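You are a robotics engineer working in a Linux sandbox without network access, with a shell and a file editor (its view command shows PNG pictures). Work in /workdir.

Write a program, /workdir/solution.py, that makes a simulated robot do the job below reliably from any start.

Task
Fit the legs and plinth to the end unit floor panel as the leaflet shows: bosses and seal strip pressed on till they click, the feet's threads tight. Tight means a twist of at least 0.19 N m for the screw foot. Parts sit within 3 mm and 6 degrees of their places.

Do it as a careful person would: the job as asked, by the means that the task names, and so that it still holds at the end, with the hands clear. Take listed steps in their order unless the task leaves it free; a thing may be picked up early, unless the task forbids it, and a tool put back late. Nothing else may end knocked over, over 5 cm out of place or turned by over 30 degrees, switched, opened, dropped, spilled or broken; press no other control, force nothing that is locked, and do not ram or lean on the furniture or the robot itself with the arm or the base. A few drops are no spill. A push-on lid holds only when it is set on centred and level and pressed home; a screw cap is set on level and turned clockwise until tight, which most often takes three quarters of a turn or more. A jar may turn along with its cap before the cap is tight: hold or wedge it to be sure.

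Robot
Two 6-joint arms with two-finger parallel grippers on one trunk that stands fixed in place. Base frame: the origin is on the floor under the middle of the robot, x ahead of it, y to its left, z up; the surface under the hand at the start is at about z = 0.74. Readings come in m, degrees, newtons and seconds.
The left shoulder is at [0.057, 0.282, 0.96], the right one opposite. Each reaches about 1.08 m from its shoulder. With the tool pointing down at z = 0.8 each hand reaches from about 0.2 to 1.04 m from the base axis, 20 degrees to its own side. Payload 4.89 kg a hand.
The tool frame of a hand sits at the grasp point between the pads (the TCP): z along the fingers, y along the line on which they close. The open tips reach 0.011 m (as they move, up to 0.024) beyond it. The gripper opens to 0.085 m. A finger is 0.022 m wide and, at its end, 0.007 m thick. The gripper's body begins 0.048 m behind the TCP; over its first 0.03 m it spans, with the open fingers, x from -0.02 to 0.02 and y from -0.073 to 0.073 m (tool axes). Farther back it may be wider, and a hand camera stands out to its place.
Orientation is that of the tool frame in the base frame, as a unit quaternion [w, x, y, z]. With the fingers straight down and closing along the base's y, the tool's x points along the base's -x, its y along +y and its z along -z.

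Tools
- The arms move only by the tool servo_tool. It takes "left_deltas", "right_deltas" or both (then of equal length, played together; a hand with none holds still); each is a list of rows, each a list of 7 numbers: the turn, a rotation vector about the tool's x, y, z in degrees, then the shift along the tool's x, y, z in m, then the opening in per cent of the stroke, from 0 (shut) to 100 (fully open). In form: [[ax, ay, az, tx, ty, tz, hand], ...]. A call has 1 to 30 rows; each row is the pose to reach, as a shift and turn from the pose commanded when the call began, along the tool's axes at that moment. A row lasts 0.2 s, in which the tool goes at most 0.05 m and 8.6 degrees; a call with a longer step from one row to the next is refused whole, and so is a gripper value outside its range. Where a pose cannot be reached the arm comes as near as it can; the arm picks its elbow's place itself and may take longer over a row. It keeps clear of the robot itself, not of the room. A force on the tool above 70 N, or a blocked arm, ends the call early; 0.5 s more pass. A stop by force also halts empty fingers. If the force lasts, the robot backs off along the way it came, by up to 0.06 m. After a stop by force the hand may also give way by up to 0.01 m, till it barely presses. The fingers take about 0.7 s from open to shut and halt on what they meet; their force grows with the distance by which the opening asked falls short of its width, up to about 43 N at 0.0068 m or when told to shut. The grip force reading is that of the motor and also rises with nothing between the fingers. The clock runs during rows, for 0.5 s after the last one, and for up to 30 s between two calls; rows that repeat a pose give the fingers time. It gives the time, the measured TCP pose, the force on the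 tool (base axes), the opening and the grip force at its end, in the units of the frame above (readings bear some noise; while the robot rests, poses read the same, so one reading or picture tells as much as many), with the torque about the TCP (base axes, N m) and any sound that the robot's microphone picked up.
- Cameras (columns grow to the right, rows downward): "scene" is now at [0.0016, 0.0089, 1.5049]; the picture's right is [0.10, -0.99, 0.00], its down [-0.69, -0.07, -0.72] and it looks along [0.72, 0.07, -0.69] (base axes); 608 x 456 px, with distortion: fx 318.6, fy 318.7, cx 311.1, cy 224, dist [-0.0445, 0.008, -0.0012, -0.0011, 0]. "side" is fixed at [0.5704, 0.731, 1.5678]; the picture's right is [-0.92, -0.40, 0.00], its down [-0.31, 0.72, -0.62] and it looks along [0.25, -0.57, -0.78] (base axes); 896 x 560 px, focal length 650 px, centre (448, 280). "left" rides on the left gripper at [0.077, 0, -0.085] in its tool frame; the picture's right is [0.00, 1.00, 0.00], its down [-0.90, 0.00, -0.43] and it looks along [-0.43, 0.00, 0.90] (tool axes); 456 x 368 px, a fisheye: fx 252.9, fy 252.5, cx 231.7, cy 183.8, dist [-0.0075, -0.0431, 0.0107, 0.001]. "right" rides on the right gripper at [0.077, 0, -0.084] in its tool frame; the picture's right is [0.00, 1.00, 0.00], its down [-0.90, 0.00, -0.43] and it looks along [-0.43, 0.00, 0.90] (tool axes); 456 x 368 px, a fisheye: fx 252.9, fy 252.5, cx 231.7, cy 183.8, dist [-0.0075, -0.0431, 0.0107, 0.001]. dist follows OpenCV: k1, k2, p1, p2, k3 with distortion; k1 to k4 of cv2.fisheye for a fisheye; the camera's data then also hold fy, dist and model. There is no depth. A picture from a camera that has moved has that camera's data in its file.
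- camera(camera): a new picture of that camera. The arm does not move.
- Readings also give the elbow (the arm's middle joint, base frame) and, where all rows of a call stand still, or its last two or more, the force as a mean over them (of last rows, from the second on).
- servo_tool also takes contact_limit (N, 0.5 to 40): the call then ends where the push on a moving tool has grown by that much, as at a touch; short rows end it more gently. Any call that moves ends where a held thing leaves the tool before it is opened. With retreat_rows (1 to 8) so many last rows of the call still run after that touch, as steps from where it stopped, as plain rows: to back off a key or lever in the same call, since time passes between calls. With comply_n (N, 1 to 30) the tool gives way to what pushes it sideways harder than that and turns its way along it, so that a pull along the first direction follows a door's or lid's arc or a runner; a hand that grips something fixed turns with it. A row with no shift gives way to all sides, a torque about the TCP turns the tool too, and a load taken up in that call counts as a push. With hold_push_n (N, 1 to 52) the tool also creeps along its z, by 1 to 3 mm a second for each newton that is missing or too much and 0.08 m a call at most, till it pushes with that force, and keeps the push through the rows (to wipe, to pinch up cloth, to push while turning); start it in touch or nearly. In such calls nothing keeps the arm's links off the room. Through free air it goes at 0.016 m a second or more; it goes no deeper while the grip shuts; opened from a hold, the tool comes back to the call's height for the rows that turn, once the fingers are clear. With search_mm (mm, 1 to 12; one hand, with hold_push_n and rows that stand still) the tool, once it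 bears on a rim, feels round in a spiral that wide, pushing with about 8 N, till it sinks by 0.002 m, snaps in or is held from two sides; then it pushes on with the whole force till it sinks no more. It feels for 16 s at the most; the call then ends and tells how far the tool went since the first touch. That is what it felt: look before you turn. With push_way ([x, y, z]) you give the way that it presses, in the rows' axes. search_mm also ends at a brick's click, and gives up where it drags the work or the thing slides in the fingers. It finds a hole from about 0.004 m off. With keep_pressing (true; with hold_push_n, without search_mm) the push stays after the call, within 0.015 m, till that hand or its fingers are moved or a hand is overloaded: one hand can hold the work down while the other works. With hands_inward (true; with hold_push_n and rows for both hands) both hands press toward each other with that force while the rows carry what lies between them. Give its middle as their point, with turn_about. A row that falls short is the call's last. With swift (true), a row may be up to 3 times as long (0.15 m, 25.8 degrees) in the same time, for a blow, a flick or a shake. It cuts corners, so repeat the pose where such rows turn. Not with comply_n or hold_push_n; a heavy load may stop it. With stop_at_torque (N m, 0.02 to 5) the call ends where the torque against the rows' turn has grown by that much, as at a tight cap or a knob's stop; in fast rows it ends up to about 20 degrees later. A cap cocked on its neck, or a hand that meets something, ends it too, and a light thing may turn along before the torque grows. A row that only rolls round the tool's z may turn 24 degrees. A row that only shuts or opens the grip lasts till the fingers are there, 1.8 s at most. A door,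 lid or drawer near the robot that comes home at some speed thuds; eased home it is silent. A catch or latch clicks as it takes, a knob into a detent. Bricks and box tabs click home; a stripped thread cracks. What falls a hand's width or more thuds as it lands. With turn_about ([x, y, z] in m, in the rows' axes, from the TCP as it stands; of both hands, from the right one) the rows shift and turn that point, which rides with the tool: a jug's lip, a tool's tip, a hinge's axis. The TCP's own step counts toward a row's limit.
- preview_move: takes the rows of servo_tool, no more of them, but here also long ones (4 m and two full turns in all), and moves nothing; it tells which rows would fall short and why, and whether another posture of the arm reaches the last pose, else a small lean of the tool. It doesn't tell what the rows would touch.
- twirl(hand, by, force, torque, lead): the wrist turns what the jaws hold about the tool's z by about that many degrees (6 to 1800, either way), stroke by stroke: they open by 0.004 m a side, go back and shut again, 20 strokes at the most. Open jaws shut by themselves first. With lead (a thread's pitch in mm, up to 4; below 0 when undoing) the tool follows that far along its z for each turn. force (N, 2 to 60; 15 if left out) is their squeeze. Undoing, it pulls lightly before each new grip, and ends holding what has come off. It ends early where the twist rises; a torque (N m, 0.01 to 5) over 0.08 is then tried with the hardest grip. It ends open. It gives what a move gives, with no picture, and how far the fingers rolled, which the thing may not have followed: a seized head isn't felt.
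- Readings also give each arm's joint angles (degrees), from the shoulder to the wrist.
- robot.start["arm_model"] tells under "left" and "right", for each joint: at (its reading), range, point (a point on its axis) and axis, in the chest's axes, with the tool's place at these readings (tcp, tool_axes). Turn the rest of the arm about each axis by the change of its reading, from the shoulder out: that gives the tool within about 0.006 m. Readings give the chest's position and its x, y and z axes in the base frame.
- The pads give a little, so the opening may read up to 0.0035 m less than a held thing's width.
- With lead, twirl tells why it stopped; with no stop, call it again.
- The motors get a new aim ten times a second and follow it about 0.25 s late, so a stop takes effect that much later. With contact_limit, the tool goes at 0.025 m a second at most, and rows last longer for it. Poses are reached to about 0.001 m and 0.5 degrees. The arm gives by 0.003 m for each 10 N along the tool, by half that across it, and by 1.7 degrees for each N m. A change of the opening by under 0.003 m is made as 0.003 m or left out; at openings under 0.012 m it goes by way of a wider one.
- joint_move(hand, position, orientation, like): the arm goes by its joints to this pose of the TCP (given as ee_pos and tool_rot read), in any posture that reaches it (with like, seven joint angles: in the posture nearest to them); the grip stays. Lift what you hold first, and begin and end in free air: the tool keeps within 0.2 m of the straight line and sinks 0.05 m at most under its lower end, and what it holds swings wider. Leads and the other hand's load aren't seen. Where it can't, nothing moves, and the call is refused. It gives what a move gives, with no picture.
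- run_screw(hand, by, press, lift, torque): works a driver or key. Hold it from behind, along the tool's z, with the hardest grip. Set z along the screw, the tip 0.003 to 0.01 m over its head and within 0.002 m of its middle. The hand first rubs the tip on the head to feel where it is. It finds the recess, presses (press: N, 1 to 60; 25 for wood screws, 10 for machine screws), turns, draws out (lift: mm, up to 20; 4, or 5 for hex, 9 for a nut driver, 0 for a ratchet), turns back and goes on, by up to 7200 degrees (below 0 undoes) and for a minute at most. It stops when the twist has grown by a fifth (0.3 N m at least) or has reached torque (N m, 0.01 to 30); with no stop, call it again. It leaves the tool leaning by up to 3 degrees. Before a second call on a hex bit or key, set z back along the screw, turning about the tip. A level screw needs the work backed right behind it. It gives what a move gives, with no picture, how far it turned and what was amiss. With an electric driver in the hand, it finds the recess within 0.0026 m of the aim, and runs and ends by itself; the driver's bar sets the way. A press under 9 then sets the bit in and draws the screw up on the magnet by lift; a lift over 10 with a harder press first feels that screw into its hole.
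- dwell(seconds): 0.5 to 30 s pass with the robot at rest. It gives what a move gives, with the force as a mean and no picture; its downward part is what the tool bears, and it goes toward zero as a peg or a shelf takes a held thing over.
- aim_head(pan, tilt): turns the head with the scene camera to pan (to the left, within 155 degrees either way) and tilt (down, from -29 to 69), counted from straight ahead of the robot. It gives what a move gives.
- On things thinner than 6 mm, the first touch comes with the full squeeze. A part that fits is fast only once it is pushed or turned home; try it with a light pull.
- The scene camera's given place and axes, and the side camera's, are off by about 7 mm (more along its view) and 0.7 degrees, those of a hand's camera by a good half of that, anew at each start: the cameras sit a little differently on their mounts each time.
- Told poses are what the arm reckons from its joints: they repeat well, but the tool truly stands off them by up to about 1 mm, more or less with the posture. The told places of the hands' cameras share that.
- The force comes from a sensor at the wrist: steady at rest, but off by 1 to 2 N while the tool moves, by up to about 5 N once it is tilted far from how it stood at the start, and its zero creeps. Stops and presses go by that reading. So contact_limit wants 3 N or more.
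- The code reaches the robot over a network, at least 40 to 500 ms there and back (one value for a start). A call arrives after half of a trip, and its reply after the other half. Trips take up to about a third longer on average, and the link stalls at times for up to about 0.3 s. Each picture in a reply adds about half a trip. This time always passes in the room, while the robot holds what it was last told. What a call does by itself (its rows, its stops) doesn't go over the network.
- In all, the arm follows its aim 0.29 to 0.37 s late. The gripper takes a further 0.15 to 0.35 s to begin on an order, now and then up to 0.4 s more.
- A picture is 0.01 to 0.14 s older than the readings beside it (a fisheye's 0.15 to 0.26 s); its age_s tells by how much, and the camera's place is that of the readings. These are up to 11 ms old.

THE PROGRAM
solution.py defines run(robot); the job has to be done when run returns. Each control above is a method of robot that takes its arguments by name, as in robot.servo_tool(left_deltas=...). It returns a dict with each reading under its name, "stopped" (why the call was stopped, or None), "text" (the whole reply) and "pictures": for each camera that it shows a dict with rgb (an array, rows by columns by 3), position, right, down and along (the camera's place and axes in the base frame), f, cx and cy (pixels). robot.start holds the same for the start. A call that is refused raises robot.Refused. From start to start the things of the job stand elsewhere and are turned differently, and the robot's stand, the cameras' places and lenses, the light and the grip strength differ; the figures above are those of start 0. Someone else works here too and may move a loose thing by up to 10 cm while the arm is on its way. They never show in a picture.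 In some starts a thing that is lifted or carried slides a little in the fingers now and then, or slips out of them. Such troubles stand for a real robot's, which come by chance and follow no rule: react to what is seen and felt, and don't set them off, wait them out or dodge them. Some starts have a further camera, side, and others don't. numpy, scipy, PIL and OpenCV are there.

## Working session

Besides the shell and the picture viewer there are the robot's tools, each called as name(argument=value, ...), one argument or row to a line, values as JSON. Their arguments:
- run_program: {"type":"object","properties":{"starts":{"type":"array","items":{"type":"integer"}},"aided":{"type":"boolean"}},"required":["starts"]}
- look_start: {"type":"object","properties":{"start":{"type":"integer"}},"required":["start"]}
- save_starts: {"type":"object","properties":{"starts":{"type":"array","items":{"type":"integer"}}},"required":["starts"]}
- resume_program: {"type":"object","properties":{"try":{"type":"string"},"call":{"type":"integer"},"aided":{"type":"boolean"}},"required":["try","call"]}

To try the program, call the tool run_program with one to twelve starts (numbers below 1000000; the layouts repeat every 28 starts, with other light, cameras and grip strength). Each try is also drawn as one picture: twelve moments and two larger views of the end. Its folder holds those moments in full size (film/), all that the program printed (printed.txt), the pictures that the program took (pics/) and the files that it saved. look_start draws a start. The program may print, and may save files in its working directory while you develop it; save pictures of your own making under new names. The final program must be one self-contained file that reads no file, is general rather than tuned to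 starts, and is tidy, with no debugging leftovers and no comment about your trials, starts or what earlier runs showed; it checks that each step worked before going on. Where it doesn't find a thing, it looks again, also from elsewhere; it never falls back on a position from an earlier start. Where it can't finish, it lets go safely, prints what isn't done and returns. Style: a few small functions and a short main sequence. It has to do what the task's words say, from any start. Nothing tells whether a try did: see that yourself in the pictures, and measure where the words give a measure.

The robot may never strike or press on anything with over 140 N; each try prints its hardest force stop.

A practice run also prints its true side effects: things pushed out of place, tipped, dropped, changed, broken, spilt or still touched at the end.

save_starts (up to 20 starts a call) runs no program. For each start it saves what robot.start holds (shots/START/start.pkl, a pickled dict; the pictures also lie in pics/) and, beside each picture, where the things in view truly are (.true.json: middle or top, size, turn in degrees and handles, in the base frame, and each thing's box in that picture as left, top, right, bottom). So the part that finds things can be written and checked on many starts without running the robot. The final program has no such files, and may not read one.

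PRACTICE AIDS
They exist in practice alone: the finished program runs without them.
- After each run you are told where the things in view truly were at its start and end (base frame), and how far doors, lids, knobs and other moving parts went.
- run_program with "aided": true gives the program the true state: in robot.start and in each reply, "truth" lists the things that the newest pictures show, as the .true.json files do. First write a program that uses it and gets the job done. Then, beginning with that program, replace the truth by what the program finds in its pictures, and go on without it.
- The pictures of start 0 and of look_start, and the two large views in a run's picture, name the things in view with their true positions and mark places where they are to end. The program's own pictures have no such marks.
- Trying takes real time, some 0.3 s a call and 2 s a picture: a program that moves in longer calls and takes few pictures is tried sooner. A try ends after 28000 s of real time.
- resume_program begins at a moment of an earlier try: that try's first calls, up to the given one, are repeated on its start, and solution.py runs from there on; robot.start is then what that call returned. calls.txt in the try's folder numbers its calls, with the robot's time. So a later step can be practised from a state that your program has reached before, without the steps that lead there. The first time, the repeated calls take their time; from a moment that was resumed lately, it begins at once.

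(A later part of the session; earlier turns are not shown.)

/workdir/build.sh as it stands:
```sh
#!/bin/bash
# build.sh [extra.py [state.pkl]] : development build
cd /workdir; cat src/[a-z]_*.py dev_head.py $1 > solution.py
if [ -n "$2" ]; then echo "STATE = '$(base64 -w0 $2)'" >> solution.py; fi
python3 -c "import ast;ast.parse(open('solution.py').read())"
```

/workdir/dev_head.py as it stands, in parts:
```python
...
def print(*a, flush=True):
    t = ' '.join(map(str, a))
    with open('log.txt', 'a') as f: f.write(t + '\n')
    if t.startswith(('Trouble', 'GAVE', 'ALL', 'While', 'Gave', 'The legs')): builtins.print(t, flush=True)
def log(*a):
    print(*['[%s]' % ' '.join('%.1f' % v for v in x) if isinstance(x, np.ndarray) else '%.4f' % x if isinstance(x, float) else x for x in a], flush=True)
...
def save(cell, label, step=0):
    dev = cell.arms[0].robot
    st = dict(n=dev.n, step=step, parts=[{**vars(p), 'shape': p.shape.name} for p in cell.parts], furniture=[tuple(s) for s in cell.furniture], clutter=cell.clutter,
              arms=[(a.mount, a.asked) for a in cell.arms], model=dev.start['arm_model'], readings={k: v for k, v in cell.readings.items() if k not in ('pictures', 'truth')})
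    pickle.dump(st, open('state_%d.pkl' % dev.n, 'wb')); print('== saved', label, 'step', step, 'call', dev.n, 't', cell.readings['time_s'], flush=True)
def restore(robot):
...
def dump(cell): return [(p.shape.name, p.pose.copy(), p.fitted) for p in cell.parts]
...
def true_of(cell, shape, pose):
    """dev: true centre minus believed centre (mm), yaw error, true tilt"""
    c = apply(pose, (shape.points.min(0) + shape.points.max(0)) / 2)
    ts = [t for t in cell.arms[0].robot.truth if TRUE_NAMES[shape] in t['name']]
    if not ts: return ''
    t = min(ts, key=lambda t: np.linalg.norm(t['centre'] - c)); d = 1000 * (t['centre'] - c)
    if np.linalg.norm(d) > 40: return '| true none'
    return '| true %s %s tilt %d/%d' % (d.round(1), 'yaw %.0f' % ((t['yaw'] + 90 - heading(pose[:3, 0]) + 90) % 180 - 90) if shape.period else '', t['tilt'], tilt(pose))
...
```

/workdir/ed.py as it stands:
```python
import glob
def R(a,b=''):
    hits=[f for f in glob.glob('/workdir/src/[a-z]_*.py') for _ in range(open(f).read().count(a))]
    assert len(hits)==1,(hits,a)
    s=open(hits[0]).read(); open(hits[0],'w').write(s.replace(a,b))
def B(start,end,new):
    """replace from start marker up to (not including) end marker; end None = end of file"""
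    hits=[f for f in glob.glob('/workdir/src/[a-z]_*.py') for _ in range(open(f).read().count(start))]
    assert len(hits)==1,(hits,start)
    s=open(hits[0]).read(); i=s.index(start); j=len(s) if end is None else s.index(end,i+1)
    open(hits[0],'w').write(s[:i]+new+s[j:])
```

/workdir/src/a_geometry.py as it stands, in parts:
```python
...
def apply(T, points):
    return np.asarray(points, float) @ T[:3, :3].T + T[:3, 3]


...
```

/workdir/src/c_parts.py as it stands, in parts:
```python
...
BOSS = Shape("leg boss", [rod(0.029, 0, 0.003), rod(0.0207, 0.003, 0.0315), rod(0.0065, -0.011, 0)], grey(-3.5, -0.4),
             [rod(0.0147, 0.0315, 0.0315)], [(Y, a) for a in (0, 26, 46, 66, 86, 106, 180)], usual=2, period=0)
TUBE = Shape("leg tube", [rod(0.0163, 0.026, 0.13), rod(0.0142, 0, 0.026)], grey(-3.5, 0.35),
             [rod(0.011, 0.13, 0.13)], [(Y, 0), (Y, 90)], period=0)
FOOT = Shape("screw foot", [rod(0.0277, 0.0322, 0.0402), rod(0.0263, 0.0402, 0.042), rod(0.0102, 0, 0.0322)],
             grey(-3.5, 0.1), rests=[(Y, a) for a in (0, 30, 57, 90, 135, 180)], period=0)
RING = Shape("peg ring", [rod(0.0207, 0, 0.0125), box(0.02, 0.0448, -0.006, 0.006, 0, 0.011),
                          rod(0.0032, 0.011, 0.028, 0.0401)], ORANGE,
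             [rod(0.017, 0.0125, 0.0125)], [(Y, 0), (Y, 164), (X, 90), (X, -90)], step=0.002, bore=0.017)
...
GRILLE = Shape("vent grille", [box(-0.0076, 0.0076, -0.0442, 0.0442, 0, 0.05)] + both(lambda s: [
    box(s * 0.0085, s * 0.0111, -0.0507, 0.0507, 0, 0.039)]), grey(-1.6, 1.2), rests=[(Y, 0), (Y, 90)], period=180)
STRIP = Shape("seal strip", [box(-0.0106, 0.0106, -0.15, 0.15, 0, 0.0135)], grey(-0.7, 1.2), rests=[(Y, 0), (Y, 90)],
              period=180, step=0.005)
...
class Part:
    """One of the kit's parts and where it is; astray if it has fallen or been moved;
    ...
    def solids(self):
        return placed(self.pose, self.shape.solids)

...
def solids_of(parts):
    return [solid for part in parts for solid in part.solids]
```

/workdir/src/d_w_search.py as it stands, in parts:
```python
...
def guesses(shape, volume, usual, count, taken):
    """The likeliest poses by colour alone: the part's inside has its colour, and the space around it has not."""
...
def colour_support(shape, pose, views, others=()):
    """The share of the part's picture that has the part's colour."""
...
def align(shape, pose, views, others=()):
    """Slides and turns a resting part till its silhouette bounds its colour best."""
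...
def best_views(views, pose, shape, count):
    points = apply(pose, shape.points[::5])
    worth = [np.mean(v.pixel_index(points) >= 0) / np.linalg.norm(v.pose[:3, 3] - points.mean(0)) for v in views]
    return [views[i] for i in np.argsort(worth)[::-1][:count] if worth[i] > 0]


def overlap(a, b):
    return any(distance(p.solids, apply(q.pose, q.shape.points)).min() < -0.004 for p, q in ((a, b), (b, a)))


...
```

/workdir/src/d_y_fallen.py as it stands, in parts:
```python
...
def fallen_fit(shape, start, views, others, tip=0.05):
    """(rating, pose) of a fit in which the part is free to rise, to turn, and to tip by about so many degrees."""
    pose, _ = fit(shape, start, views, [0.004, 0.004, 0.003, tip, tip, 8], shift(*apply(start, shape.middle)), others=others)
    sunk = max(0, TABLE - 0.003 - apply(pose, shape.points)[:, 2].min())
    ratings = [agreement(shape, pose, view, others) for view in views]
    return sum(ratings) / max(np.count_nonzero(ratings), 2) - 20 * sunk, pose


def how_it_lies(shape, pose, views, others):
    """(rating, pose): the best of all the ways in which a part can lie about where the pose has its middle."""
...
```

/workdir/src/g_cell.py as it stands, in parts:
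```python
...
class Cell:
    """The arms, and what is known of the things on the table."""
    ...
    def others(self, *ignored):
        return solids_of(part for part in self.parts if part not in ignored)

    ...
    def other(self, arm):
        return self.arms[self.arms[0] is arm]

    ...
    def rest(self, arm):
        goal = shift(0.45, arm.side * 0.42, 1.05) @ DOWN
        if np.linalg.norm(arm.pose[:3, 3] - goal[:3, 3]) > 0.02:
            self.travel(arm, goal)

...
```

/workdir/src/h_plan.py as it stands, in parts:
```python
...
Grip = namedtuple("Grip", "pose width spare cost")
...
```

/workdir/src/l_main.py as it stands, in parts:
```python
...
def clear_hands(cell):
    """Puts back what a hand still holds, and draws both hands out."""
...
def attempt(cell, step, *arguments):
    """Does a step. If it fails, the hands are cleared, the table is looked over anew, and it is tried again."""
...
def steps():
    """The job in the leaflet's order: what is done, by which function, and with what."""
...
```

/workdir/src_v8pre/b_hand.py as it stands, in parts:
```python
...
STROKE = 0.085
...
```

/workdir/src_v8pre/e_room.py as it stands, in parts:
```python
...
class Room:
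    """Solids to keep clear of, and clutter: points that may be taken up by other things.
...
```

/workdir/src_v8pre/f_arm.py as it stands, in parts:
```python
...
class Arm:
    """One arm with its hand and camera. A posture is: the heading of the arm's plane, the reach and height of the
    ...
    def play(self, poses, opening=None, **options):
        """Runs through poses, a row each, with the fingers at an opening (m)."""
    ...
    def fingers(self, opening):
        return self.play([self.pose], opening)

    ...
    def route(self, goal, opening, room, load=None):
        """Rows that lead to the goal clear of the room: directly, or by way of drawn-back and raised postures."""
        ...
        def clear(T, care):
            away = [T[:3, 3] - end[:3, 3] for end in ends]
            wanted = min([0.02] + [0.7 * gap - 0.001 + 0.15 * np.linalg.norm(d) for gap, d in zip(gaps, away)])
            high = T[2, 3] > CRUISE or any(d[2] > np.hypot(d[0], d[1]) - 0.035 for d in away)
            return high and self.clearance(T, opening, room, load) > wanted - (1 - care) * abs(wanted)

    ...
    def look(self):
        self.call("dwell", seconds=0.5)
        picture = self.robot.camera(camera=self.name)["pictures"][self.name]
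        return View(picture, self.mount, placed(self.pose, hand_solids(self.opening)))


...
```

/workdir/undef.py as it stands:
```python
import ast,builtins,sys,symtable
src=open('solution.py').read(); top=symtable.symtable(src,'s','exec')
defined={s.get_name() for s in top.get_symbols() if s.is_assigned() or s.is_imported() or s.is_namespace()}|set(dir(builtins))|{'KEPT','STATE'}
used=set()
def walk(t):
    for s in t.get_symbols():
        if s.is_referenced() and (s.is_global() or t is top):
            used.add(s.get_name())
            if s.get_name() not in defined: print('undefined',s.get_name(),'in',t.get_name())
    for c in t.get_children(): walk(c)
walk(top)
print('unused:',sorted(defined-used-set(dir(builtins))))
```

```bash
cd /workdir && cat > e33.py <<'EOF'
from ed import *
R('+ 0.05 * T[2, 2])','+ 0.01 * T[2, 2])')
R('''((0.002, 0, 0), (0.016, 0, 0.004), (0.016, 0.015, 0.004))):
                yield Grip(tool, width, 0.016, 3 - 250 * depth)''','''((0.002, 0, 0), (0.013, 0, 0.004), (0.013, 0.015, 0.004))):
                yield Grip(tool, width, 0.013, 3 - 250 * depth)''')
B('    others, pool, found = solids_of(known), [], []', '            if shape is STRIP:\n                ways', '''    others, pool, tried, found = solids_of(known), [], [], []
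    for guess in itertools.chain(*(guesses(shape, volume, usual, count + 4, others + furniture) for usual in (True, False))):
        views = best_views(volume.views, guess, shape, 4)
        if views and colour_support(shape, guess, views, others) > 0.25:
            pool.append((*fallen_fit(shape, align(shape, guess, views, others), views, others), views))
    for rating, pose, views in sorted(pool, key=lambda entry: -entry[0]):
        rough = Part(shape, pose)
        if rating > 0.35 and len(found) < count + 3 and not any(overlap(rough, part) for part in tried):
            rating, pose = how_it_lies(shape, pose, views, others)
            tried += [rough, Part(shape, pose)]
''')
EOF
python3 e33.py; cat > main4.py <<'EOF'
def run(robot):
    cell, first = restore(robot); todo = list(steps())
    rng = np.random.default_rng(int(1e4 * abs(robot.start['left_ee_pos'][0])) + first)
    plan = {GRILLE: 13, FOOT: 16 + 3 * int(rng.integers(4)), RING: 11 + int(rng.integers(2))}
    extra = [(BOSS, 1 + int(rng.integers(4))), (TUBE, 7 + int(rng.integers(4))), (STRIP, 15)][int(rng.integers(3))]; plan[extra[0]] = extra[1]
    plan = {k: v for k, v in plan.items() if v >= first and k.name not in globals().get('NODROP', '')}
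    old = Cell.travel; now = [0]
    def travel(self, arm, goal, opening=None):
        hold = self.hold
        if hold and hold.arm is arm and plan.get(hold.part.shape, 99) <= now[0]:
            del plan[hold.part.shape]; other = self.other(arm); shape = hold.part.shape
            rows = arm.route(goal, arm.opening, Room(self.furniture + self.others(hold.part) + other.solids(other.pose, other.opening), self.clutter), apply(hold.offset, shape.points))
            k = int(rng.integers(1, min(6, max(2, len(rows) - 2))))
            arm.play(rows[:k]); log('DROP', shape.name, 'from', 1000 * hold.pose[:3, 3], 'row', k, len(rows))
            arm.play(rows[k:k + 5], STROKE if shape is FOOT else min(STROKE, arm.opening + 0.02)); arm.play(rows[k + 4:]); arm.fingers(0)
            return
        old(self, arm, goal, opening)
    Cell.travel = travel
    oldsurvey = globals()['find_parts']
    def spy(cell, views):
        if cell.begun:
            pickle.dump(dict(parts=dump(cell), furniture=[tuple(s) for s in cell.furniture], views=[(dict(v.lens), v.mount, [tuple(b) for b in v.blockers]) for v in views], truth=dict(TR)), open('survey_%d.pkl' % cell.arms[0].robot.n, 'wb'))
        oldsurvey(cell, views)
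        for p in cell.parts:
            if p.astray and not p.fitted:
                cell.arms[0].robot.truth = list(TR.values()); log('   check', p.shape.name, true_of(cell, p.shape, p.pose))
    globals()['find_parts'] = spy
    TR = {}; look = Arm.look; oldsv = globals()['survey']
    def look2(self):
        v = look(self)
        for t in self.robot.truth: TR[(t['name'], tuple(np.round(t['centre'], 2)))] = t
        return v
    def sv(cell, aside=0.0):
        TR.clear(); oldsv(cell, aside)
    Arm.look = look2; globals()['survey'] = sv
    try:
        for i in range(first, globals().get('LAST', len(todo))):
            now[0] = i
            attempt(cell, *todo[i][1:]); save(cell, todo[i][0], i + 1)
        print("ALL DONE")
    except Trouble as trouble:
        print("GAVE UP", trouble)
    clear_hands(cell)
    for arm in cell.arms: cell.rest(arm)
EOF
./build.sh main4.py && python3 undef.py; tail -n +28 over.txt; tail -n +43 drop5.txt
```

```text
unused: ['os', 'run', 'time', 'truth']
5 leg boss 180 panel [0.84 0.13] direct XXX park XXX give right w58 lean45 cost 1.2 -> w41 l-30:1.8 angle 116 gap 15 at [ 0.7  -0.01  0.99] 4+15 s
5 seal strip 180  [0.66 0.01] direct XXX park XXX give left w21 lean30 cost 3.7 -> w21 r-40:2.3 angle 110 gap 52 at [0.68 0.   1.03] 1+26 s
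     lies leg boss 0.96 0.96 [909 353 779] 0 1
     lies leg boss 0.78 0.78 [720 -6 754] 180 179
     lies leg boss 0.63 0.81 [883 218 777] 26 11
     lies leg boss 0.50 0.50 [903 -337 785] 106 113
     lies leg tube 0.92 0.92 [667 320 824] 0 0
     lies leg tube 0.54 0.52 [652 10 755] 90 93
```

run_program(
  starts=[116,117,121,122,123,124,125,126,127,128,130,131],
  aided=true,
)

```text
start 116: the program crashed; ended at 126 s after 51 calls; force stops 0; side effects: unit boss is still touched; picture: runs/032_start116/film.png
truly, at the start (base frame, m): end unit floor panel middle [0.8, 0.15, 0.749], turned -90.0 degrees; leg tube middle [0.86, 0.53, 0.805], turned -79.0 degrees; leg tube middle [0.684, 0.383, 0.805], turned -90.0 degrees; leg tube middle [0.74, 0.532, 0.805], turned 51.0 degrees; leg tube middle [0.631, 0.442, 0.805], turned -109.0 degrees; plinth peg ring middle [0.674, -0.039, 0.755], turned -95.0 degrees; plinth peg ring middle [0.728, -0.149, 0.755], turned 34.0 degrees; notched plinth board middle [0.975, 0.05, 0.816], turned -90.0 degrees; plinth vent grille middle [0.978, 0.272, 0.765], turned 87.0 degrees; leg boss middle [0.854, 0.467, 0.768], turned -90.0 degrees; screw foot middle [0.862, -0.05, 0.761], turned 163.0 degrees; leg boss middle [0.763, 0.38, 0.768], turned 24.0 degrees; screw foot middle [0.811, -0.261, 0.761], turned 18.0 degrees; leg boss middle [0.936, 0.467, 0.768], turned -90.0 degrees; screw foot middle [0.964, -0.235, 0.761], turned 129.0 degrees; leg boss middle [0.936, 0.383, 0.768], turned -90.0 degrees
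truly, at the end (base frame, m): end unit floor panel middle [0.8, 0.15, 0.749], turned -90.0 degrees; leg tube middle [0.86, 0.53, 0.805], turned -79.0 degrees; leg tube middle [0.684, 0.383, 0.805], turned -90.0 degrees; leg tube middle [0.74, 0.532, 0.805], turned 51.0 degrees; leg tube middle [0.631, 0.442, 0.805], turned -109.0 degrees; plinth peg ring middle [0.674, -0.039, 0.755], turned -95.0 degrees; plinth peg ring middle [0.728, -0.149, 0.755], turned 34.0 degrees; notched plinth board middle [0.975, 0.05, 0.816], turned -90.0 degrees; plinth vent grille middle [0.978, 0.272, 0.765], turned 87.0 degrees; leg boss middle [0.854, 0.467, 0.768], turned -90.0 degrees; screw foot middle [0.862, -0.05, 0.761], turned 163.0 degrees; leg boss middle [0.763, 0.38, 0.768], turned 24.0 degrees; screw foot middle [0.811, -0.261, 0.761], turned 18.0 degrees; leg boss middle [0.936, 0.467, 0.768], turned -90.0 degrees; screw foot middle [0.964, -0.235, 0.761], turned 129.0 degrees; leg boss middle [0.833, 0.254, 0.794], turned -81.0 degrees
Traceback (most recent call last):
  File "solution.py", line 2065, in run
    attempt(cell, *todo[i][1:]); save(cell, todo[i][0], i + 1)
    ~~~~~~~^^^^^^^^^^^^^^^^^^^^
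  File "solution.py", line 1918, in attempt
    return step(cell, *arguments)
  File "solution.py", line 1715, in fit_part
    goal = enter(cell, hold, inv(cell.panel.pose) @ goal)
  File "solution.py", line 1648, in enter
    goal = hold.part.pose = line_up(cell, hold, seat)
                            ~~~~~~~^^^^^^^^^^^^^^^^^^
  File "solution.py", line 1633, in line_up
    goal, view = carry(cell, hold, goal, over)
                 ~~~~~^^^^^^^^^^^^^^^^^^^^^^^^
  File "solution.py", line 1388, in carry
    view, slid = inspect(cell, hold)
                 ~~~~~~~^^^^^^^^^^^^
  File "solution.py", line 1367, in inspect
    log("  k%d held %.2f" % (keep("held", view, parts=dump(cell), index=cell.parts.index(hold.part), nominal=tool @ hold.taken, pose=hold.pose, tool=tool), 0), mm(hold.offset @ inv(hold.taken)), true_of(cell, shape, hold.pose), "SLID" * slid)
                                                                                                                                                                                                                                    ~~~~~~~^~~~~~
TypeError: can't multiply sequence by non-int of type 'numpy.bool'

start 117: the program crashed; ended at 227 s after 89 calls; force stops 0; side effects: unit boss is still touched; picture: runs/032_start117/film.png
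truly, at the start (base frame, m): end unit floor panel middle [0.789, 0.008, 0.749], turned -92.0 degrees; leg tube middle [0.631, 0.326, 0.805], turned -128.0 degrees; leg tube middle [0.626, 0.26, 0.805], turned -39.0 degrees; leg tube middle [0.761, 0.378, 0.805], turned -16.0 degrees; leg tube middle [0.766, 0.233, 0.805], turned -90.0 degrees; plinth peg ring middle [0.684, -0.203, 0.755], turned 47.0 degrees; plinth peg ring middle [0.673, -0.314, 0.755], turned 119.0 degrees; notched plinth board middle [0.975, -0.1, 0.816], turned -90.0 degrees; plinth vent grille middle [0.98, 0.117, 0.765], turned -97.0 degrees; leg boss middle [0.854, 0.317, 0.768], turned -90.0 degrees; screw foot middle [0.781, -0.202, 0.761], turned 129.0 degrees; leg boss middle [0.854, 0.233, 0.768], turned -90.0 degrees; screw foot middle [0.824, -0.347, 0.761], turned -90.0 degrees; leg boss middle [0.936, 0.317, 0.768], turned -90.0 degrees; screw foot middle [0.889, -0.213, 0.761], turned 96.0 degrees; leg boss middle [0.936, 0.233, 0.768], turned -90.0 degrees
truly, at the end (base frame, m): end unit floor panel middle [0.789, 0.008, 0.749], turned -92.0 degrees; leg tube middle [0.631, 0.326, 0.805], turned -128.0 degrees; leg tube middle [0.626, 0.26, 0.805], turned -39.0 degrees; leg tube middle [0.761, 0.378, 0.805], turned -16.0 degrees; leg tube middle [0.766, 0.233, 0.805], turned -90.0 degrees; plinth peg ring middle [0.684, -0.203, 0.755], turned 47.0 degrees; plinth peg ring middle [0.673, -0.314, 0.755], turned 119.0 degrees; notched plinth board middle [0.975, -0.1, 0.816], turned -90.0 degrees; plinth vent grille middle [0.98, 0.117, 0.765], turned -97.0 degrees; leg boss middle [0.854, 0.317, 0.768], turned -90.0 degrees; screw foot middle [0.781, -0.202, 0.761],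 turned 129.0 degrees; leg boss middle [0.854, 0.233, 0.768], turned -90.0 degrees; screw foot middle [0.824, -0.347, 0.761], turned -90.0 degrees; leg boss middle [0.825, 0.113, 0.793], turned -110.0 degrees; screw foot middle [0.889, -0.213, 0.761], turned 96.0 degrees; leg boss middle [0.936, 0.233, 0.768], turned -90.0 degrees
Traceback (most recent call last):
  File "solution.py", line 2065, in run
    attempt(cell, *todo[i][1:]); save(cell, todo[i][0], i + 1)
    ~~~~~~~^^^^^^^^^^^^^^^^^^^^
  File "solution.py", line 1918, in attempt
    return step(cell, *arguments)
  File "solution.py", line 1715, in fit_part
    goal = enter(cell, hold, inv(cell.panel.pose) @ goal)
  File "solution.py", line 1648, in enter
    goal = hold.part.pose = line_up(cell, hold, seat)
                            ~~~~~~~^^^^^^^^^^^^^^^^^^
  File "solution.py", line 1633, in line_up
    goal, view = carry(cell, hold, goal, over)
                 ~~~~~^^^^^^^^^^^^^^^^^^^^^^^^
  File "solution.py", line 1388, in carry
    view, slid = inspect(cell, hold)
                 ~~~~~~~^^^^^^^^^^^^
  File "solution.py", line 1367, in inspect
    log("  k%d held %.2f" % (keep("held", view, parts=dump(cell), index=cell.parts.index(hold.part), nominal=tool @ hold.taken, pose=hold.pose, tool=tool), 0), mm(hold.offset @ inv(hold.taken)), true_of(cell, shape, hold.pose), "SLID" * slid)
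                                                                                                                                                                                                                                    ~~~~~~~^~~~~~
TypeError: can't multiply sequence by non-int of type 'numpy.bool'

start 121: the program crashed; ended at 124 s after 51 calls; force stops 0; side effects: unit boss is still touched; picture: runs/032_start121/film.png
truly, at the start (base frame, m): end unit floor panel middle [0.805, 0.065, 0.749], turned -97.0 degrees; leg tube middle [0.71, 0.422, 0.805], turned -165.0 degrees; leg tube middle [0.684, 0.283, 0.805], turned -90.0 degrees; leg tube middle [0.764, 0.42, 0.805], turned 99.0 degrees; leg tube middle [0.605, 0.336, 0.805], turned 98.0 degrees; plinth peg ring middle [0.634, -0.199, 0.755], turned -35.0 degrees; plinth peg ring middle [0.664, -0.29, 0.755], turned 169.0 degrees; notched plinth board middle [0.975, -0.05, 0.816], turned -90.0 degrees; plinth vent grille middle [0.958, 0.179, 0.765], turned -98.0 degrees; leg boss middle [0.854, 0.367, 0.768], turned -90.0 degrees; screw foot middle [0.771, -0.183, 0.761], turned -154.0 degrees; leg boss middle [0.854, 0.283, 0.768], turned -90.0 degrees; screw foot middle [0.756, -0.338, 0.761], turned 45.0 degrees; leg boss middle [0.936, 0.367, 0.768], turned -90.0 degrees; screw foot middle [0.863, -0.163, 0.761], turned 75.0 degrees; leg boss middle [0.936, 0.283, 0.768], turned -90.0 degrees
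truly, at the end (base frame, m): end unit floor panel middle [0.805, 0.065, 0.749], turned -97.0 degrees; leg tube middle [0.71, 0.422, 0.805], turned -165.0 degrees; leg tube middle [0.684, 0.283, 0.805], turned -90.0 degrees; leg tube middle [0.764, 0.42, 0.805], turned 99.0 degrees; leg tube middle [0.605, 0.336, 0.805], turned 98.0 degrees; plinth peg ring middle [0.634, -0.199, 0.755], turned -35.0 degrees; plinth peg ring middle [0.664, -0.29, 0.755], turned 169.0 degrees; notched plinth board middle [0.975, -0.05, 0.816], turned -90.0 degrees; plinth vent grille middle [0.958, 0.179, 0.765], turned -98.0 degrees; leg boss middle [0.854, 0.367, 0.768], turned -90.0 degrees; screw foot middle [0.771, -0.183, 0.761], turned -154.0 degrees; leg boss middle [0.85, 0.166, 0.793], turned -103.0 degrees; screw foot middle [0.756, -0.338, 0.761], turned 45.0 degrees; leg boss middle [0.936, 0.367, 0.768], turned -90.0 degrees; screw foot middle [0.863, -0.163, 0.761], turned 75.0 degrees; leg boss middle [0.936, 0.283, 0.768], turned -90.0 degrees
Traceback (most recent call last):
  File "solution.py", line 2065, in run
    attempt(cell, *todo[i][1:]); save(cell, todo[i][0], i + 1)
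    ~~~~~~~^^^^^^^^^^^^^^^^^^^^
  File "solution.py", line 1918, in attempt
    return step(cell, *arguments)
  File "solution.py", line 1715, in fit_part
    goal = enter(cell, hold, inv(cell.panel.pose) @ goal)
  File "solution.py", line 1648, in enter
    goal = hold.part.pose = line_up(cell, hold, seat)
                            ~~~~~~~^^^^^^^^^^^^^^^^^^
  File "solution.py", line 1633, in line_up
    goal, view = carry(cell, hold, goal, over)
                 ~~~~~^^^^^^^^^^^^^^^^^^^^^^^^
  File "solution.py", line 1388, in carry
    view, slid = inspect(cell, hold)
                 ~~~~~~~^^^^^^^^^^^^
  File "solution.py", line 1367, in inspect
    log("  k%d held %.2f" % (keep("held", view, parts=dump(cell), index=cell.parts.index(hold.part), nominal=tool @ hold.taken, pose=hold.pose, tool=tool), 0), mm(hold.offset @ inv(hold.taken)), true_of(cell, shape, hold.pose), "SLID" * slid)
                                                                                                                                                                                                                                    ~~~~~~~^~~~~~
TypeError: can't multiply sequence by non-int of type 'numpy.bool'

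start 122: the program crashed; ended at 141 s after 51 calls; force stops 0; side effects: unit boss is still touched; picture: runs/032_start122/film.png
truly, at the start (base frame, m): end unit floor panel middle [0.818, 0.129, 0.749], turned -93.0 degrees; leg tube middle [0.684, 0.467, 0.805], turned -90.0 degrees; leg tube middle [0.627, 0.417, 0.805], turned -40.0 degrees; leg tube middle [0.675, 0.522, 0.805], turned -71.0 degrees; leg tube middle [0.766, 0.383, 0.805], turned -90.0 degrees; plinth peg ring middle [0.63, -0.06, 0.755], turned 162.0 degrees; plinth peg ring middle [0.696, -0.156, 0.755], turned -89.0 degrees; notched plinth board middle [0.975, 0.05, 0.816], turned -90.0 degrees; plinth vent grille middle [0.963, 0.286, 0.765], turned -81.0 degrees; leg boss middle [0.854, 0.467, 0.768], turned -90.0 degrees; screw foot middle [0.663, -0.242, 0.761], turned 175.0 degrees; leg boss middle [0.854, 0.383, 0.768], turned -90.0 degrees; screw foot middle [0.775, -0.127, 0.761], turned -98.0 degrees; leg boss middle [0.936, 0.467, 0.768], turned -90.0 degrees; screw foot middle [0.771, -0.237, 0.761], turned -162.0 degrees; leg boss middle [0.936, 0.383, 0.768], turned -90.0 degrees
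truly, at the end (base frame, m): end unit floor panel middle [0.818, 0.129, 0.749], turned -93.0 degrees; leg tube middle [0.684, 0.467, 0.805], turned -90.0 degrees; leg tube middle [0.627, 0.417, 0.805], turned -40.0 degrees; leg tube middle [0.675, 0.522, 0.805], turned -71.0 degrees; leg tube middle [0.766, 0.383, 0.805], turned -90.0 degrees; plinth peg ring middle [0.63, -0.06, 0.755], turned 162.0 degrees; plinth peg ring middle [0.696, -0.156, 0.755], turned -89.0 degrees; notched plinth board middle [0.975, 0.05, 0.816], turned -90.0 degrees; plinth vent grille middle [0.963, 0.286, 0.765], turned -81.0 degrees; leg boss middle [0.854, 0.467, 0.768], turned -90.0 degrees; screw foot middle [0.663, -0.242, 0.761], turned 175.0 degrees; leg boss middle [0.854, 0.383, 0.768], turned -90.0 degrees; screw foot middle [0.775, -0.127, 0.761], turned -98.0 degrees; leg boss middle [0.855, 0.233, 0.794], turned -120.0 degrees; screw foot middle [0.771, -0.237, 0.761], turned -162.0 degrees; leg boss middle [0.936, 0.383, 0.768], turned -90.0 degrees
Traceback (most recent call last):
  File "solution.py", line 2065, in run
    attempt(cell, *todo[i][1:]); save(cell, todo[i][0], i + 1)
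    ~~~~~~~^^^^^^^^^^^^^^^^^^^^
  File "solution.py", line 1918, in attempt
    return step(cell, *arguments)
  File "solution.py", line 1715, in fit_part
    goal = enter(cell, hold, inv(cell.panel.pose) @ goal)
  File "solution.py", line 1648, in enter
    goal = hold.part.pose = line_up(cell, hold, seat)
                            ~~~~~~~^^^^^^^^^^^^^^^^^^
  File "solution.py", line 1633, in line_up
    goal, view = carry(cell, hold, goal, over)
                 ~~~~~^^^^^^^^^^^^^^^^^^^^^^^^
  File "solution.py", line 1388, in carry
    view, slid = inspect(cell, hold)
                 ~~~~~~~^^^^^^^^^^^^
  File "solution.py", line 1367, in inspect
    log("  k%d held %.2f" % (keep("held", view, parts=dump(cell), index=cell.parts.index(hold.part), nominal=tool @ hold.taken, pose=hold.pose, tool=tool), 0), mm(hold.offset @ inv(hold.taken)), true_of(cell, shape, hold.pose), "SLID" * slid)
                                                                                                                                                                                                                                    ~~~~~~~^~~~~~
TypeError: can't multiply sequence by non-int of type 'numpy.bool'

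start 123: the program crashed; ended at 131 s after 51 calls; force stops 0; side effects: unit boss is still touched; picture: runs/032_start123/film.png
truly, at the start (base frame, m): end unit floor panel middle [0.808, 0.06, 0.749], turned -94.0 degrees; leg tube middle [0.629, 0.366, 0.805], turned 117.0 degrees; leg tube middle [0.684, 0.283, 0.805], turned -90.0 degrees; leg tube middle [0.632, 0.278, 0.805], turned -167.0 degrees; leg tube middle [0.766, 0.283, 0.805], turned -90.0 degrees; plinth peg ring middle [0.684, -0.17, 0.755], turned -85.0 degrees; plinth peg ring middle [0.724, -0.314, 0.755], turned -158.0 degrees; notched plinth board middle [0.975, -0.05, 0.816], turned -90.0 degrees; plinth vent grille middle [0.965, 0.173, 0.765], turned -78.0 degrees; leg boss middle [0.728, 0.434, 0.761], turned 13.0 degrees; screw foot middle [0.824, -0.213, 0.761], turned -90.0 degrees; leg boss middle [0.854, 0.283, 0.768], turned -90.0 degrees; screw foot middle [0.824, -0.297, 0.761], turned -90.0 degrees; leg boss middle [0.936, 0.367, 0.768], turned -90.0 degrees; screw foot middle [0.906, -0.213, 0.761], turned -90.0 degrees; leg boss middle [0.936, 0.283, 0.768], turned -90.0 degrees
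truly, at the end (base frame, m): end unit floor panel middle [0.808, 0.06, 0.749], turned -94.0 degrees; leg tube middle [0.629, 0.366, 0.805], turned 117.0 degrees; leg tube middle [0.684, 0.283, 0.805], turned -90.0 degrees; leg tube middle [0.632, 0.278, 0.805], turned -167.0 degrees; leg tube middle [0.766, 0.283, 0.805], turned -90.0 degrees; plinth peg ring middle [0.684, -0.17, 0.755], turned -85.0 degrees; plinth peg ring middle [0.724, -0.314, 0.755], turned -158.0 degrees; notched plinth board middle [0.975, -0.05, 0.816], turned -90.0 degrees; plinth vent grille middle [0.965, 0.173, 0.765], turned -78.0 degrees; leg boss middle [0.728, 0.434, 0.761], turned 13.0 degrees; screw foot middle [0.824, -0.213, 0.761], turned -90.0 degrees; leg boss middle [0.854, 0.283, 0.768], turned -90.0 degrees; screw foot middle [0.824, -0.297, 0.761], turned -90.0 degrees; leg boss middle [0.85, 0.161, 0.793], turned -103.0 degrees; screw foot middle [0.906, -0.213, 0.761], turned -90.0 degrees; leg boss middle [0.936, 0.283, 0.768], turned -90.0 degrees
Traceback (most recent call last):
  File "solution.py", line 2065, in run
    attempt(cell, *todo[i][1:]); save(cell, todo[i][0], i + 1)
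    ~~~~~~~^^^^^^^^^^^^^^^^^^^^
  File "solution.py", line 1918, in attempt
    return step(cell, *arguments)
  File "solution.py", line 1715, in fit_part
    goal = enter(cell, hold, inv(cell.panel.pose) @ goal)
  File "solution.py", line 1648, in enter
    goal = hold.part.pose = line_up(cell, hold, seat)
                            ~~~~~~~^^^^^^^^^^^^^^^^^^
  File "solution.py", line 1633, in line_up
    goal, view = carry(cell, hold, goal, over)
                 ~~~~~^^^^^^^^^^^^^^^^^^^^^^^^
  File "solution.py", line 1388, in carry
    view, slid = inspect(cell, hold)
                 ~~~~~~~^^^^^^^^^^^^
  File "solution.py", line 1367, in inspect
    log("  k%d held %.2f" % (keep("held", view, parts=dump(cell), index=cell.parts.index(hold.part), nominal=tool @ hold.taken, pose=hold.pose, tool=tool), 0), mm(hold.offset @ inv(hold.taken)), true_of(cell, shape, hold.pose), "SLID" * slid)
                                                                                                                                                                                                                                    ~~~~~~~^~~~~~
TypeError: can't multiply sequence by non-int of type 'numpy.bool'

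start 124: the program crashed; ended at 127 s after 51 calls; force stops 0; side effects: unit boss is still touched; picture: runs/032_start124/film.png
truly, at the start (base frame, m): end unit floor panel middle [0.81, 0.167, 0.749], turned -92.0 degrees; leg tube middle [0.627, 0.473, 0.805], turned -121.0 degrees; leg tube middle [0.661, 0.329, 0.805], turned 140.0 degrees; leg tube middle [0.693, 0.529, 0.805], turned 143.0 degrees; leg tube middle [0.766, 0.383, 0.805], turned -90.0 degrees; plinth peg ring middle [0.749, -0.048, 0.755], turned 147.0 degrees; plinth peg ring middle [0.68, -0.185, 0.755], turned 13.0 degrees; notched plinth board middle [0.975, 0.05, 0.816], turned -90.0 degrees; plinth vent grille middle [0.961, 0.28, 0.765], turned 107.0 degrees; leg boss middle [0.81, 0.489, 0.769], turned 134.0 degrees; screw foot middle [0.855, -0.063, 0.761], turned 153.0 degrees; leg boss middle [0.854, 0.383, 0.768], turned -90.0 degrees; screw foot middle [0.663, -0.105, 0.761], turned 90.0 degrees; leg boss middle [0.936, 0.467, 0.768], turned -90.0 degrees; screw foot middle [0.779, -0.288, 0.761], turned 53.0 degrees; leg boss middle [0.936, 0.383, 0.768], turned -90.0 degrees
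truly, at the end (base frame, m): end unit floor panel middle [0.81, 0.167, 0.749], turned -92.0 degrees; leg tube middle [0.627, 0.473, 0.805], turned -121.0 degrees; leg tube middle [0.661, 0.329, 0.805], turned 140.0 degrees; leg tube middle [0.693, 0.529, 0.805], turned 143.0 degrees; leg tube middle [0.766, 0.383, 0.805], turned -90.0 degrees; plinth peg ring middle [0.749, -0.048, 0.755], turned 147.0 degrees; plinth peg ring middle [0.68, -0.185, 0.755], turned 13.0 degrees; notched plinth board middle [0.975, 0.05, 0.816], turned -90.0 degrees; plinth vent grille middle [0.961, 0.28, 0.765], turned 107.0 degrees; leg boss middle [0.81, 0.489, 0.769], turned 134.0 degrees; screw foot middle [0.855, -0.063, 0.761], turned 153.0 degrees; leg boss middle [0.854, 0.383, 0.768], turned -90.0 degrees; screw foot middle [0.663, -0.105, 0.761], turned 90.0 degrees; leg boss middle [0.847, 0.27, 0.794], turned -96.0 degrees; screw foot middle [0.779, -0.288, 0.761], turned 53.0 degrees; leg boss middle [0.936, 0.383, 0.768], turned -90.0 degrees
Traceback (most recent call last):
  File "solution.py", line 2065, in run
    attempt(cell, *todo[i][1:]); save(cell, todo[i][0], i + 1)
    ~~~~~~~^^^^^^^^^^^^^^^^^^^^
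  File "solution.py", line 1918, in attempt
    return step(cell, *arguments)
  File "solution.py", line 1715, in fit_part
    goal = enter(cell, hold, inv(cell.panel.pose) @ goal)
  File "solution.py", line 1648, in enter
    goal = hold.part.pose = line_up(cell, hold, seat)
                            ~~~~~~~^^^^^^^^^^^^^^^^^^
  File "solution.py", line 1633, in line_up
    goal, view = carry(cell, hold, goal, over)
                 ~~~~~^^^^^^^^^^^^^^^^^^^^^^^^
  File "solution.py", line 1388, in carry
    view, slid = inspect(cell, hold)
                 ~~~~~~~^^^^^^^^^^^^
  File "solution.py", line 1367, in inspect
    log("  k%d held %.2f" % (keep("held", view, parts=dump(cell), index=cell.parts.index(hold.part), nominal=tool @ hold.taken, pose=hold.pose, tool=tool), 0), mm(hold.offset @ inv(hold.taken)), true_of(cell, shape, hold.pose), "SLID" * slid)
                                                                                                                                                                                                                                    ~~~~~~~^~~~~~
TypeError: can't multiply sequence by non-int of type 'numpy.bool'

start 125: the program crashed; ended at 124 s after 51 calls; force stops 0; side effects: unit boss is still touched; picture: runs/032_start125/film.png
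truly, at the start (base frame, m): end unit floor panel middle [0.796, 0.113, 0.749], turned -92.0 degrees; leg tube middle [0.631, 0.345, 0.805], turned 80.0 degrees; leg tube middle [0.788, 0.473, 0.805], turned 90.0 degrees; leg tube middle [0.766, 0.417, 0.805], turned -90.0 degrees; leg tube middle [0.657, 0.473, 0.805], turned 146.0 degrees; plinth peg ring middle [0.762, -0.123, 0.755], turned 13.0 degrees; plinth peg ring middle [0.637, -0.106, 0.755], turned 142.0 degrees; notched plinth board middle [0.975, 0.0, 0.816], turned -90.0 degrees; plinth vent grille middle [0.991, 0.237, 0.765], turned -84.0 degrees; leg boss middle [0.854, 0.417, 0.768], turned -90.0 degrees; screw foot middle [0.899, -0.096, 0.761], turned 78.0 degrees; leg boss middle [0.854, 0.333, 0.768], turned -90.0 degrees; screw foot middle [0.762, -0.295, 0.761], turned -67.0 degrees; leg boss middle [0.936, 0.417, 0.768], turned -90.0 degrees; screw foot middle [0.663, -0.216, 0.761], turned -61.0 degrees; leg boss middle [0.936, 0.333, 0.768], turned -90.0 degrees
truly, at the end (base frame, m): end unit floor panel middle [0.796, 0.113, 0.749], turned -92.0 degrees; leg tube middle [0.631, 0.345, 0.805], turned 80.0 degrees; leg tube middle [0.788, 0.473, 0.805], turned 90.0 degrees; leg tube middle [0.766, 0.417, 0.805], turned -90.0 degrees; leg tube middle [0.657, 0.473, 0.805], turned 146.0 degrees; plinth peg ring middle [0.762, -0.123, 0.755], turned 13.0 degrees; plinth peg ring middle [0.637, -0.106, 0.755], turned 142.0 degrees; notched plinth board middle [0.975, 0.0, 0.816], turned -90.0 degrees; plinth vent grille middle [0.991, 0.237, 0.765], turned -84.0 degrees; leg boss middle [0.854, 0.417, 0.768], turned -90.0 degrees; screw foot middle [0.899, -0.096, 0.761], turned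 78.0 degrees; leg boss middle [0.834, 0.216, 0.794], turned -101.0 degrees; screw foot middle [0.762, -0.295, 0.761], turned -67.0 degrees; leg boss middle [0.936, 0.417, 0.768], turned -90.0 degrees; screw foot middle [0.663, -0.216, 0.761], turned -61.0 degrees; leg boss middle [0.936, 0.333, 0.768], turned -90.0 degrees
Traceback (most recent call last):
  File "solution.py", line 2065, in run
    attempt(cell, *todo[i][1:]); save(cell, todo[i][0], i + 1)
    ~~~~~~~^^^^^^^^^^^^^^^^^^^^
  File "solution.py", line 1918, in attempt
    return step(cell, *arguments)
  File "solution.py", line 1715, in fit_part
    goal = enter(cell, hold, inv(cell.panel.pose) @ goal)
  File "solution.py", line 1648, in enter
    goal = hold.part.pose = line_up(cell, hold, seat)
                            ~~~~~~~^^^^^^^^^^^^^^^^^^
  File "solution.py", line 1633, in line_up
    goal, view = carry(cell, hold, goal, over)
                 ~~~~~^^^^^^^^^^^^^^^^^^^^^^^^
  File "solution.py", line 1388, in carry
    view, slid = inspect(cell, hold)
                 ~~~~~~~^^^^^^^^^^^^
  File "solution.py", line 1367, in inspect
    log("  k%d held %.2f" % (keep("held", view, parts=dump(cell), index=cell.parts.index(hold.part), nominal=tool @ hold.taken, pose=hold.pose, tool=tool), 0), mm(hold.offset @ inv(hold.taken)), true_of(cell, shape, hold.pose), "SLID" * slid)
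                                                                                                                                                                                                                                    ~~~~~~~^~~~~~
TypeError: can't multiply sequence by non-int of type 'numpy.bool'

start 126: the program crashed; ended at 125 s after 51 calls; force stops 0; side effects: unit boss is still touched; picture: runs/032_start126/film.png
truly, at the start (base frame, m): end unit floor panel middle [0.8, -0.05, 0.749], turned -90.0 degrees; leg tube middle [0.71, 0.13, 0.805], turned 76.0 degrees; leg tube middle [0.763, 0.325, 0.805], turned -176.0 degrees; leg tube middle [0.63, 0.262, 0.805], turned 162.0 degrees; leg tube middle [0.637, 0.13, 0.805], turned 99.0 degrees; plinth peg ring middle [0.861, -0.24, 0.755], turned -95.0 degrees; plinth peg ring middle [0.745, -0.345, 0.755], turned -20.0 degrees; notched plinth board middle [0.975, -0.15, 0.816], turned -90.0 degrees; plinth vent grille middle [0.942, 0.082, 0.765], turned -103.0 degrees; leg boss middle [0.854, 0.267, 0.768], turned -90.0 degrees; screw foot middle [0.68, -0.448, 0.761], turned -85.0 degrees; leg boss middle [0.854, 0.183, 0.768], turned -90.0 degrees; screw foot middle [0.798, -0.476, 0.761], turned -51.0 degrees; leg boss middle [0.936, 0.267, 0.768], turned -90.0 degrees; screw foot middle [0.734, -0.248, 0.761], turned 21.0 degrees; leg boss middle [0.936, 0.183, 0.768], turned -90.0 degrees
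truly, at the end (base frame, m): end unit floor panel middle [0.8, -0.05, 0.749], turned -90.0 degrees; leg tube middle [0.71, 0.13, 0.805], turned 76.0 degrees; leg tube middle [0.763, 0.325, 0.805], turned -176.0 degrees; leg tube middle [0.63, 0.262, 0.805], turned 162.0 degrees; leg tube middle [0.637, 0.13, 0.805], turned 99.0 degrees; plinth peg ring middle [0.861, -0.24, 0.755], turned -95.0 degrees; plinth peg ring middle [0.745, -0.345, 0.755], turned -20.0 degrees; notched plinth board middle [0.975, -0.15, 0.816], turned -90.0 degrees; plinth vent grille middle [0.942, 0.082, 0.765], turned -103.0 degrees; leg boss middle [0.854, 0.267, 0.768], turned -90.0 degrees; screw foot middle [0.68, -0.448, 0.761], turned -85.0 degrees; leg boss middle [0.834, 0.054, 0.793], turned -102.0 degrees; screw foot middle [0.798, -0.476, 0.761], turned -51.0 degrees; leg boss middle [0.936, 0.267, 0.768], turned -90.0 degrees; screw foot middle [0.734, -0.248, 0.761], turned 21.0 degrees; leg boss middle [0.936, 0.183, 0.768], turned -90.0 degrees
Traceback (most recent call last):
  File "solution.py", line 2065, in run
    attempt(cell, *todo[i][1:]); save(cell, todo[i][0], i + 1)
    ~~~~~~~^^^^^^^^^^^^^^^^^^^^
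  File "solution.py", line 1918, in attempt
    return step(cell, *arguments)
  File "solution.py", line 1715, in fit_part
    goal = enter(cell, hold, inv(cell.panel.pose) @ goal)
  File "solution.py", line 1648, in enter
    goal = hold.part.pose = line_up(cell, hold, seat)
                            ~~~~~~~^^^^^^^^^^^^^^^^^^
  File "solution.py", line 1633, in line_up
    goal, view = carry(cell, hold, goal, over)
                 ~~~~~^^^^^^^^^^^^^^^^^^^^^^^^
  File "solution.py", line 1388, in carry
    view, slid = inspect(cell, hold)
                 ~~~~~~~^^^^^^^^^^^^
  File "solution.py", line 1367, in inspect
    log("  k%d held %.2f" % (keep("held", view, parts=dump(cell), index=cell.parts.index(hold.part), nominal=tool @ hold.taken, pose=hold.pose, tool=tool), 0), mm(hold.offset @ inv(hold.taken)), true_of(cell, shape, hold.pose), "SLID" * slid)
                                                                                                                                                                                                                                    ~~~~~~~^~~~~~
TypeError: can't multiply sequence by non-int of type 'numpy.bool'

start 127: the program crashed; ended at 128 s after 51 calls; force stops 0; side effects: unit boss is still touched; picture: runs/032_start127/film.png
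truly, at the start (base frame, m): end unit floor panel middle [0.807, -0.022, 0.749], turned -95.0 degrees; leg tube middle [0.621, 0.268, 0.805], turned -64.0 degrees; leg tube middle [0.684, 0.183, 0.805], turned -90.0 degrees; leg tube middle [0.619, 0.186, 0.805], turned -169.0 degrees; leg tube middle [0.766, 0.183, 0.805], turned -90.0 degrees; plinth peg ring middle [0.692, -0.27, 0.755], turned 120.0 degrees; plinth peg ring middle [0.733, -0.353, 0.755], turned -85.0 degrees; notched plinth board middle [0.975, -0.15, 0.816], turned -90.0 degrees; plinth vent grille middle [0.97, 0.079, 0.765], turned -87.0 degrees; leg boss middle [0.759, 0.32, 0.762], turned -107.0 degrees; screw foot middle [0.834, -0.483, 0.761], turned 161.0 degrees; leg boss middle [0.854, 0.183, 0.768], turned -90.0 degrees; screw foot middle [0.824, -0.397, 0.761], turned -90.0 degrees; leg boss middle [0.951, 0.32, 0.762], turned 15.0 degrees; screw foot middle [0.683, -0.445, 0.761], turned 164.0 degrees; leg boss middle [0.936, 0.183, 0.768], turned -90.0 degrees
truly, at the end (base frame, m): end unit floor panel middle [0.807, -0.022, 0.749], turned -95.0 degrees; leg tube middle [0.621, 0.268, 0.805], turned -64.0 degrees; leg tube middle [0.684, 0.183, 0.805], turned -90.0 degrees; leg tube middle [0.619, 0.186, 0.805], turned -169.0 degrees; leg tube middle [0.766, 0.183, 0.805], turned -90.0 degrees; plinth peg ring middle [0.692, -0.27, 0.755], turned 120.0 degrees; plinth peg ring middle [0.733, -0.353, 0.755], turned -85.0 degrees; notched plinth board middle [0.975, -0.15, 0.816], turned -90.0 degrees; plinth vent grille middle [0.97, 0.079, 0.765], turned -87.0 degrees; leg boss middle [0.759, 0.32, 0.762], turned -107.0 degrees; screw foot middle [0.834, -0.483, 0.761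], turned 161.0 degrees; leg boss middle [0.85, 0.079, 0.794], turned -71.0 degrees; screw foot middle [0.824, -0.397, 0.761], turned -90.0 degrees; leg boss middle [0.951, 0.32, 0.762], turned 15.0 degrees; screw foot middle [0.683, -0.445, 0.761], turned 164.0 degrees; leg boss middle [0.936, 0.183, 0.768], turned -90.0 degrees
Traceback (most recent call last):
  File "solution.py", line 2065, in run
    attempt(cell, *todo[i][1:]); save(cell, todo[i][0], i + 1)
    ~~~~~~~^^^^^^^^^^^^^^^^^^^^
  File "solution.py", line 1918, in attempt
    return step(cell, *arguments)
  File "solution.py", line 1715, in fit_part
    goal = enter(cell, hold, inv(cell.panel.pose) @ goal)
  File "solution.py", line 1648, in enter
    goal = hold.part.pose = line_up(cell, hold, seat)
                            ~~~~~~~^^^^^^^^^^^^^^^^^^
  File "solution.py", line 1633, in line_up
    goal, view = carry(cell, hold, goal, over)
                 ~~~~~^^^^^^^^^^^^^^^^^^^^^^^^
  File "solution.py", line 1388, in carry
    view, slid = inspect(cell, hold)
                 ~~~~~~~^^^^^^^^^^^^
  File "solution.py", line 1367, in inspect
    log("  k%d held %.2f" % (keep("held", view, parts=dump(cell), index=cell.parts.index(hold.part), nominal=tool @ hold.taken, pose=hold.pose, tool=tool), 0), mm(hold.offset @ inv(hold.taken)), true_of(cell, shape, hold.pose), "SLID" * slid)
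                                                                                                                                                                                                                                    ~~~~~~~^~~~~~
TypeError: can't multiply sequence by non-int of type 'numpy.bool'

start 128: the program crashed; ended at 213 s after 89 calls; force stops 0; side effects: unit boss is still touched; picture: runs/032_start128/film.png
truly, at the start (base frame, m): end unit floor panel middle [0.804, 0.07, 0.749], turned -90.0 degrees; leg tube middle [0.747, 0.421, 0.805], turned -38.0 degrees; leg tube middle [0.624, 0.316, 0.805], turned -136.0 degrees; leg tube middle [0.97, 0.149, 0.805], turned 20.0 degrees; leg tube middle [0.644, 0.42, 0.805], turned -179.0 degrees; plinth peg ring middle [0.747, -0.33, 0.755], turned -71.0 degrees; plinth peg ring middle [0.706, -0.234, 0.755], turned -80.0 degrees; notched plinth board middle [0.975, -0.05, 0.816], turned -90.0 degrees; plinth vent grille middle [1.001, 0.314, 0.765], turned 89.0 degrees; leg boss middle [0.854, 0.367, 0.768], turned -90.0 degrees; screw foot middle [0.788, -0.151, 0.761], turned -31.0 degrees; leg boss middle [0.854, 0.283, 0.768], turned -90.0 degrees; screw foot middle [0.689, -0.148, 0.761], turned -110.0 degrees; leg boss middle [0.954, 0.429, 0.762], turned 11.0 degrees; screw foot middle [0.906, -0.213, 0.761], turned -90.0 degrees; leg boss middle [0.936, 0.283, 0.768], turned -90.0 degrees
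truly, at the end (base frame, m): end unit floor panel middle [0.804, 0.07, 0.749], turned -90.0 degrees; leg tube middle [0.747, 0.421, 0.805], turned -38.0 degrees; leg tube middle [0.624, 0.316, 0.805], turned -136.0 degrees; leg tube middle [0.97, 0.149, 0.805], turned 20.0 degrees; leg tube middle [0.644, 0.42, 0.805], turned -179.0 degrees; plinth peg ring middle [0.747, -0.33, 0.755], turned -71.0 degrees; plinth peg ring middle [0.706, -0.234, 0.755], turned -80.0 degrees; notched plinth board middle [0.975, -0.05, 0.816], turned -90.0 degrees; plinth vent grille middle [1.001, 0.314, 0.765], turned 89.0 degrees; leg boss middle [0.837, 0.175, 0.793], turned -112.0 degrees; screw foot middle [0.788, -0.151, 0.761], turned -31.0 degrees; leg boss middle [0.854, 0.283, 0.768], turned -90.0 degrees; screw foot middle [0.689, -0.148, 0.761], turned -110.0 degrees; leg boss middle [0.954, 0.429, 0.762], turned 11.0 degrees; screw foot middle [0.906, -0.213, 0.761], turned -90.0 degrees; leg boss middle [0.936, 0.283, 0.768], turned -90.0 degrees
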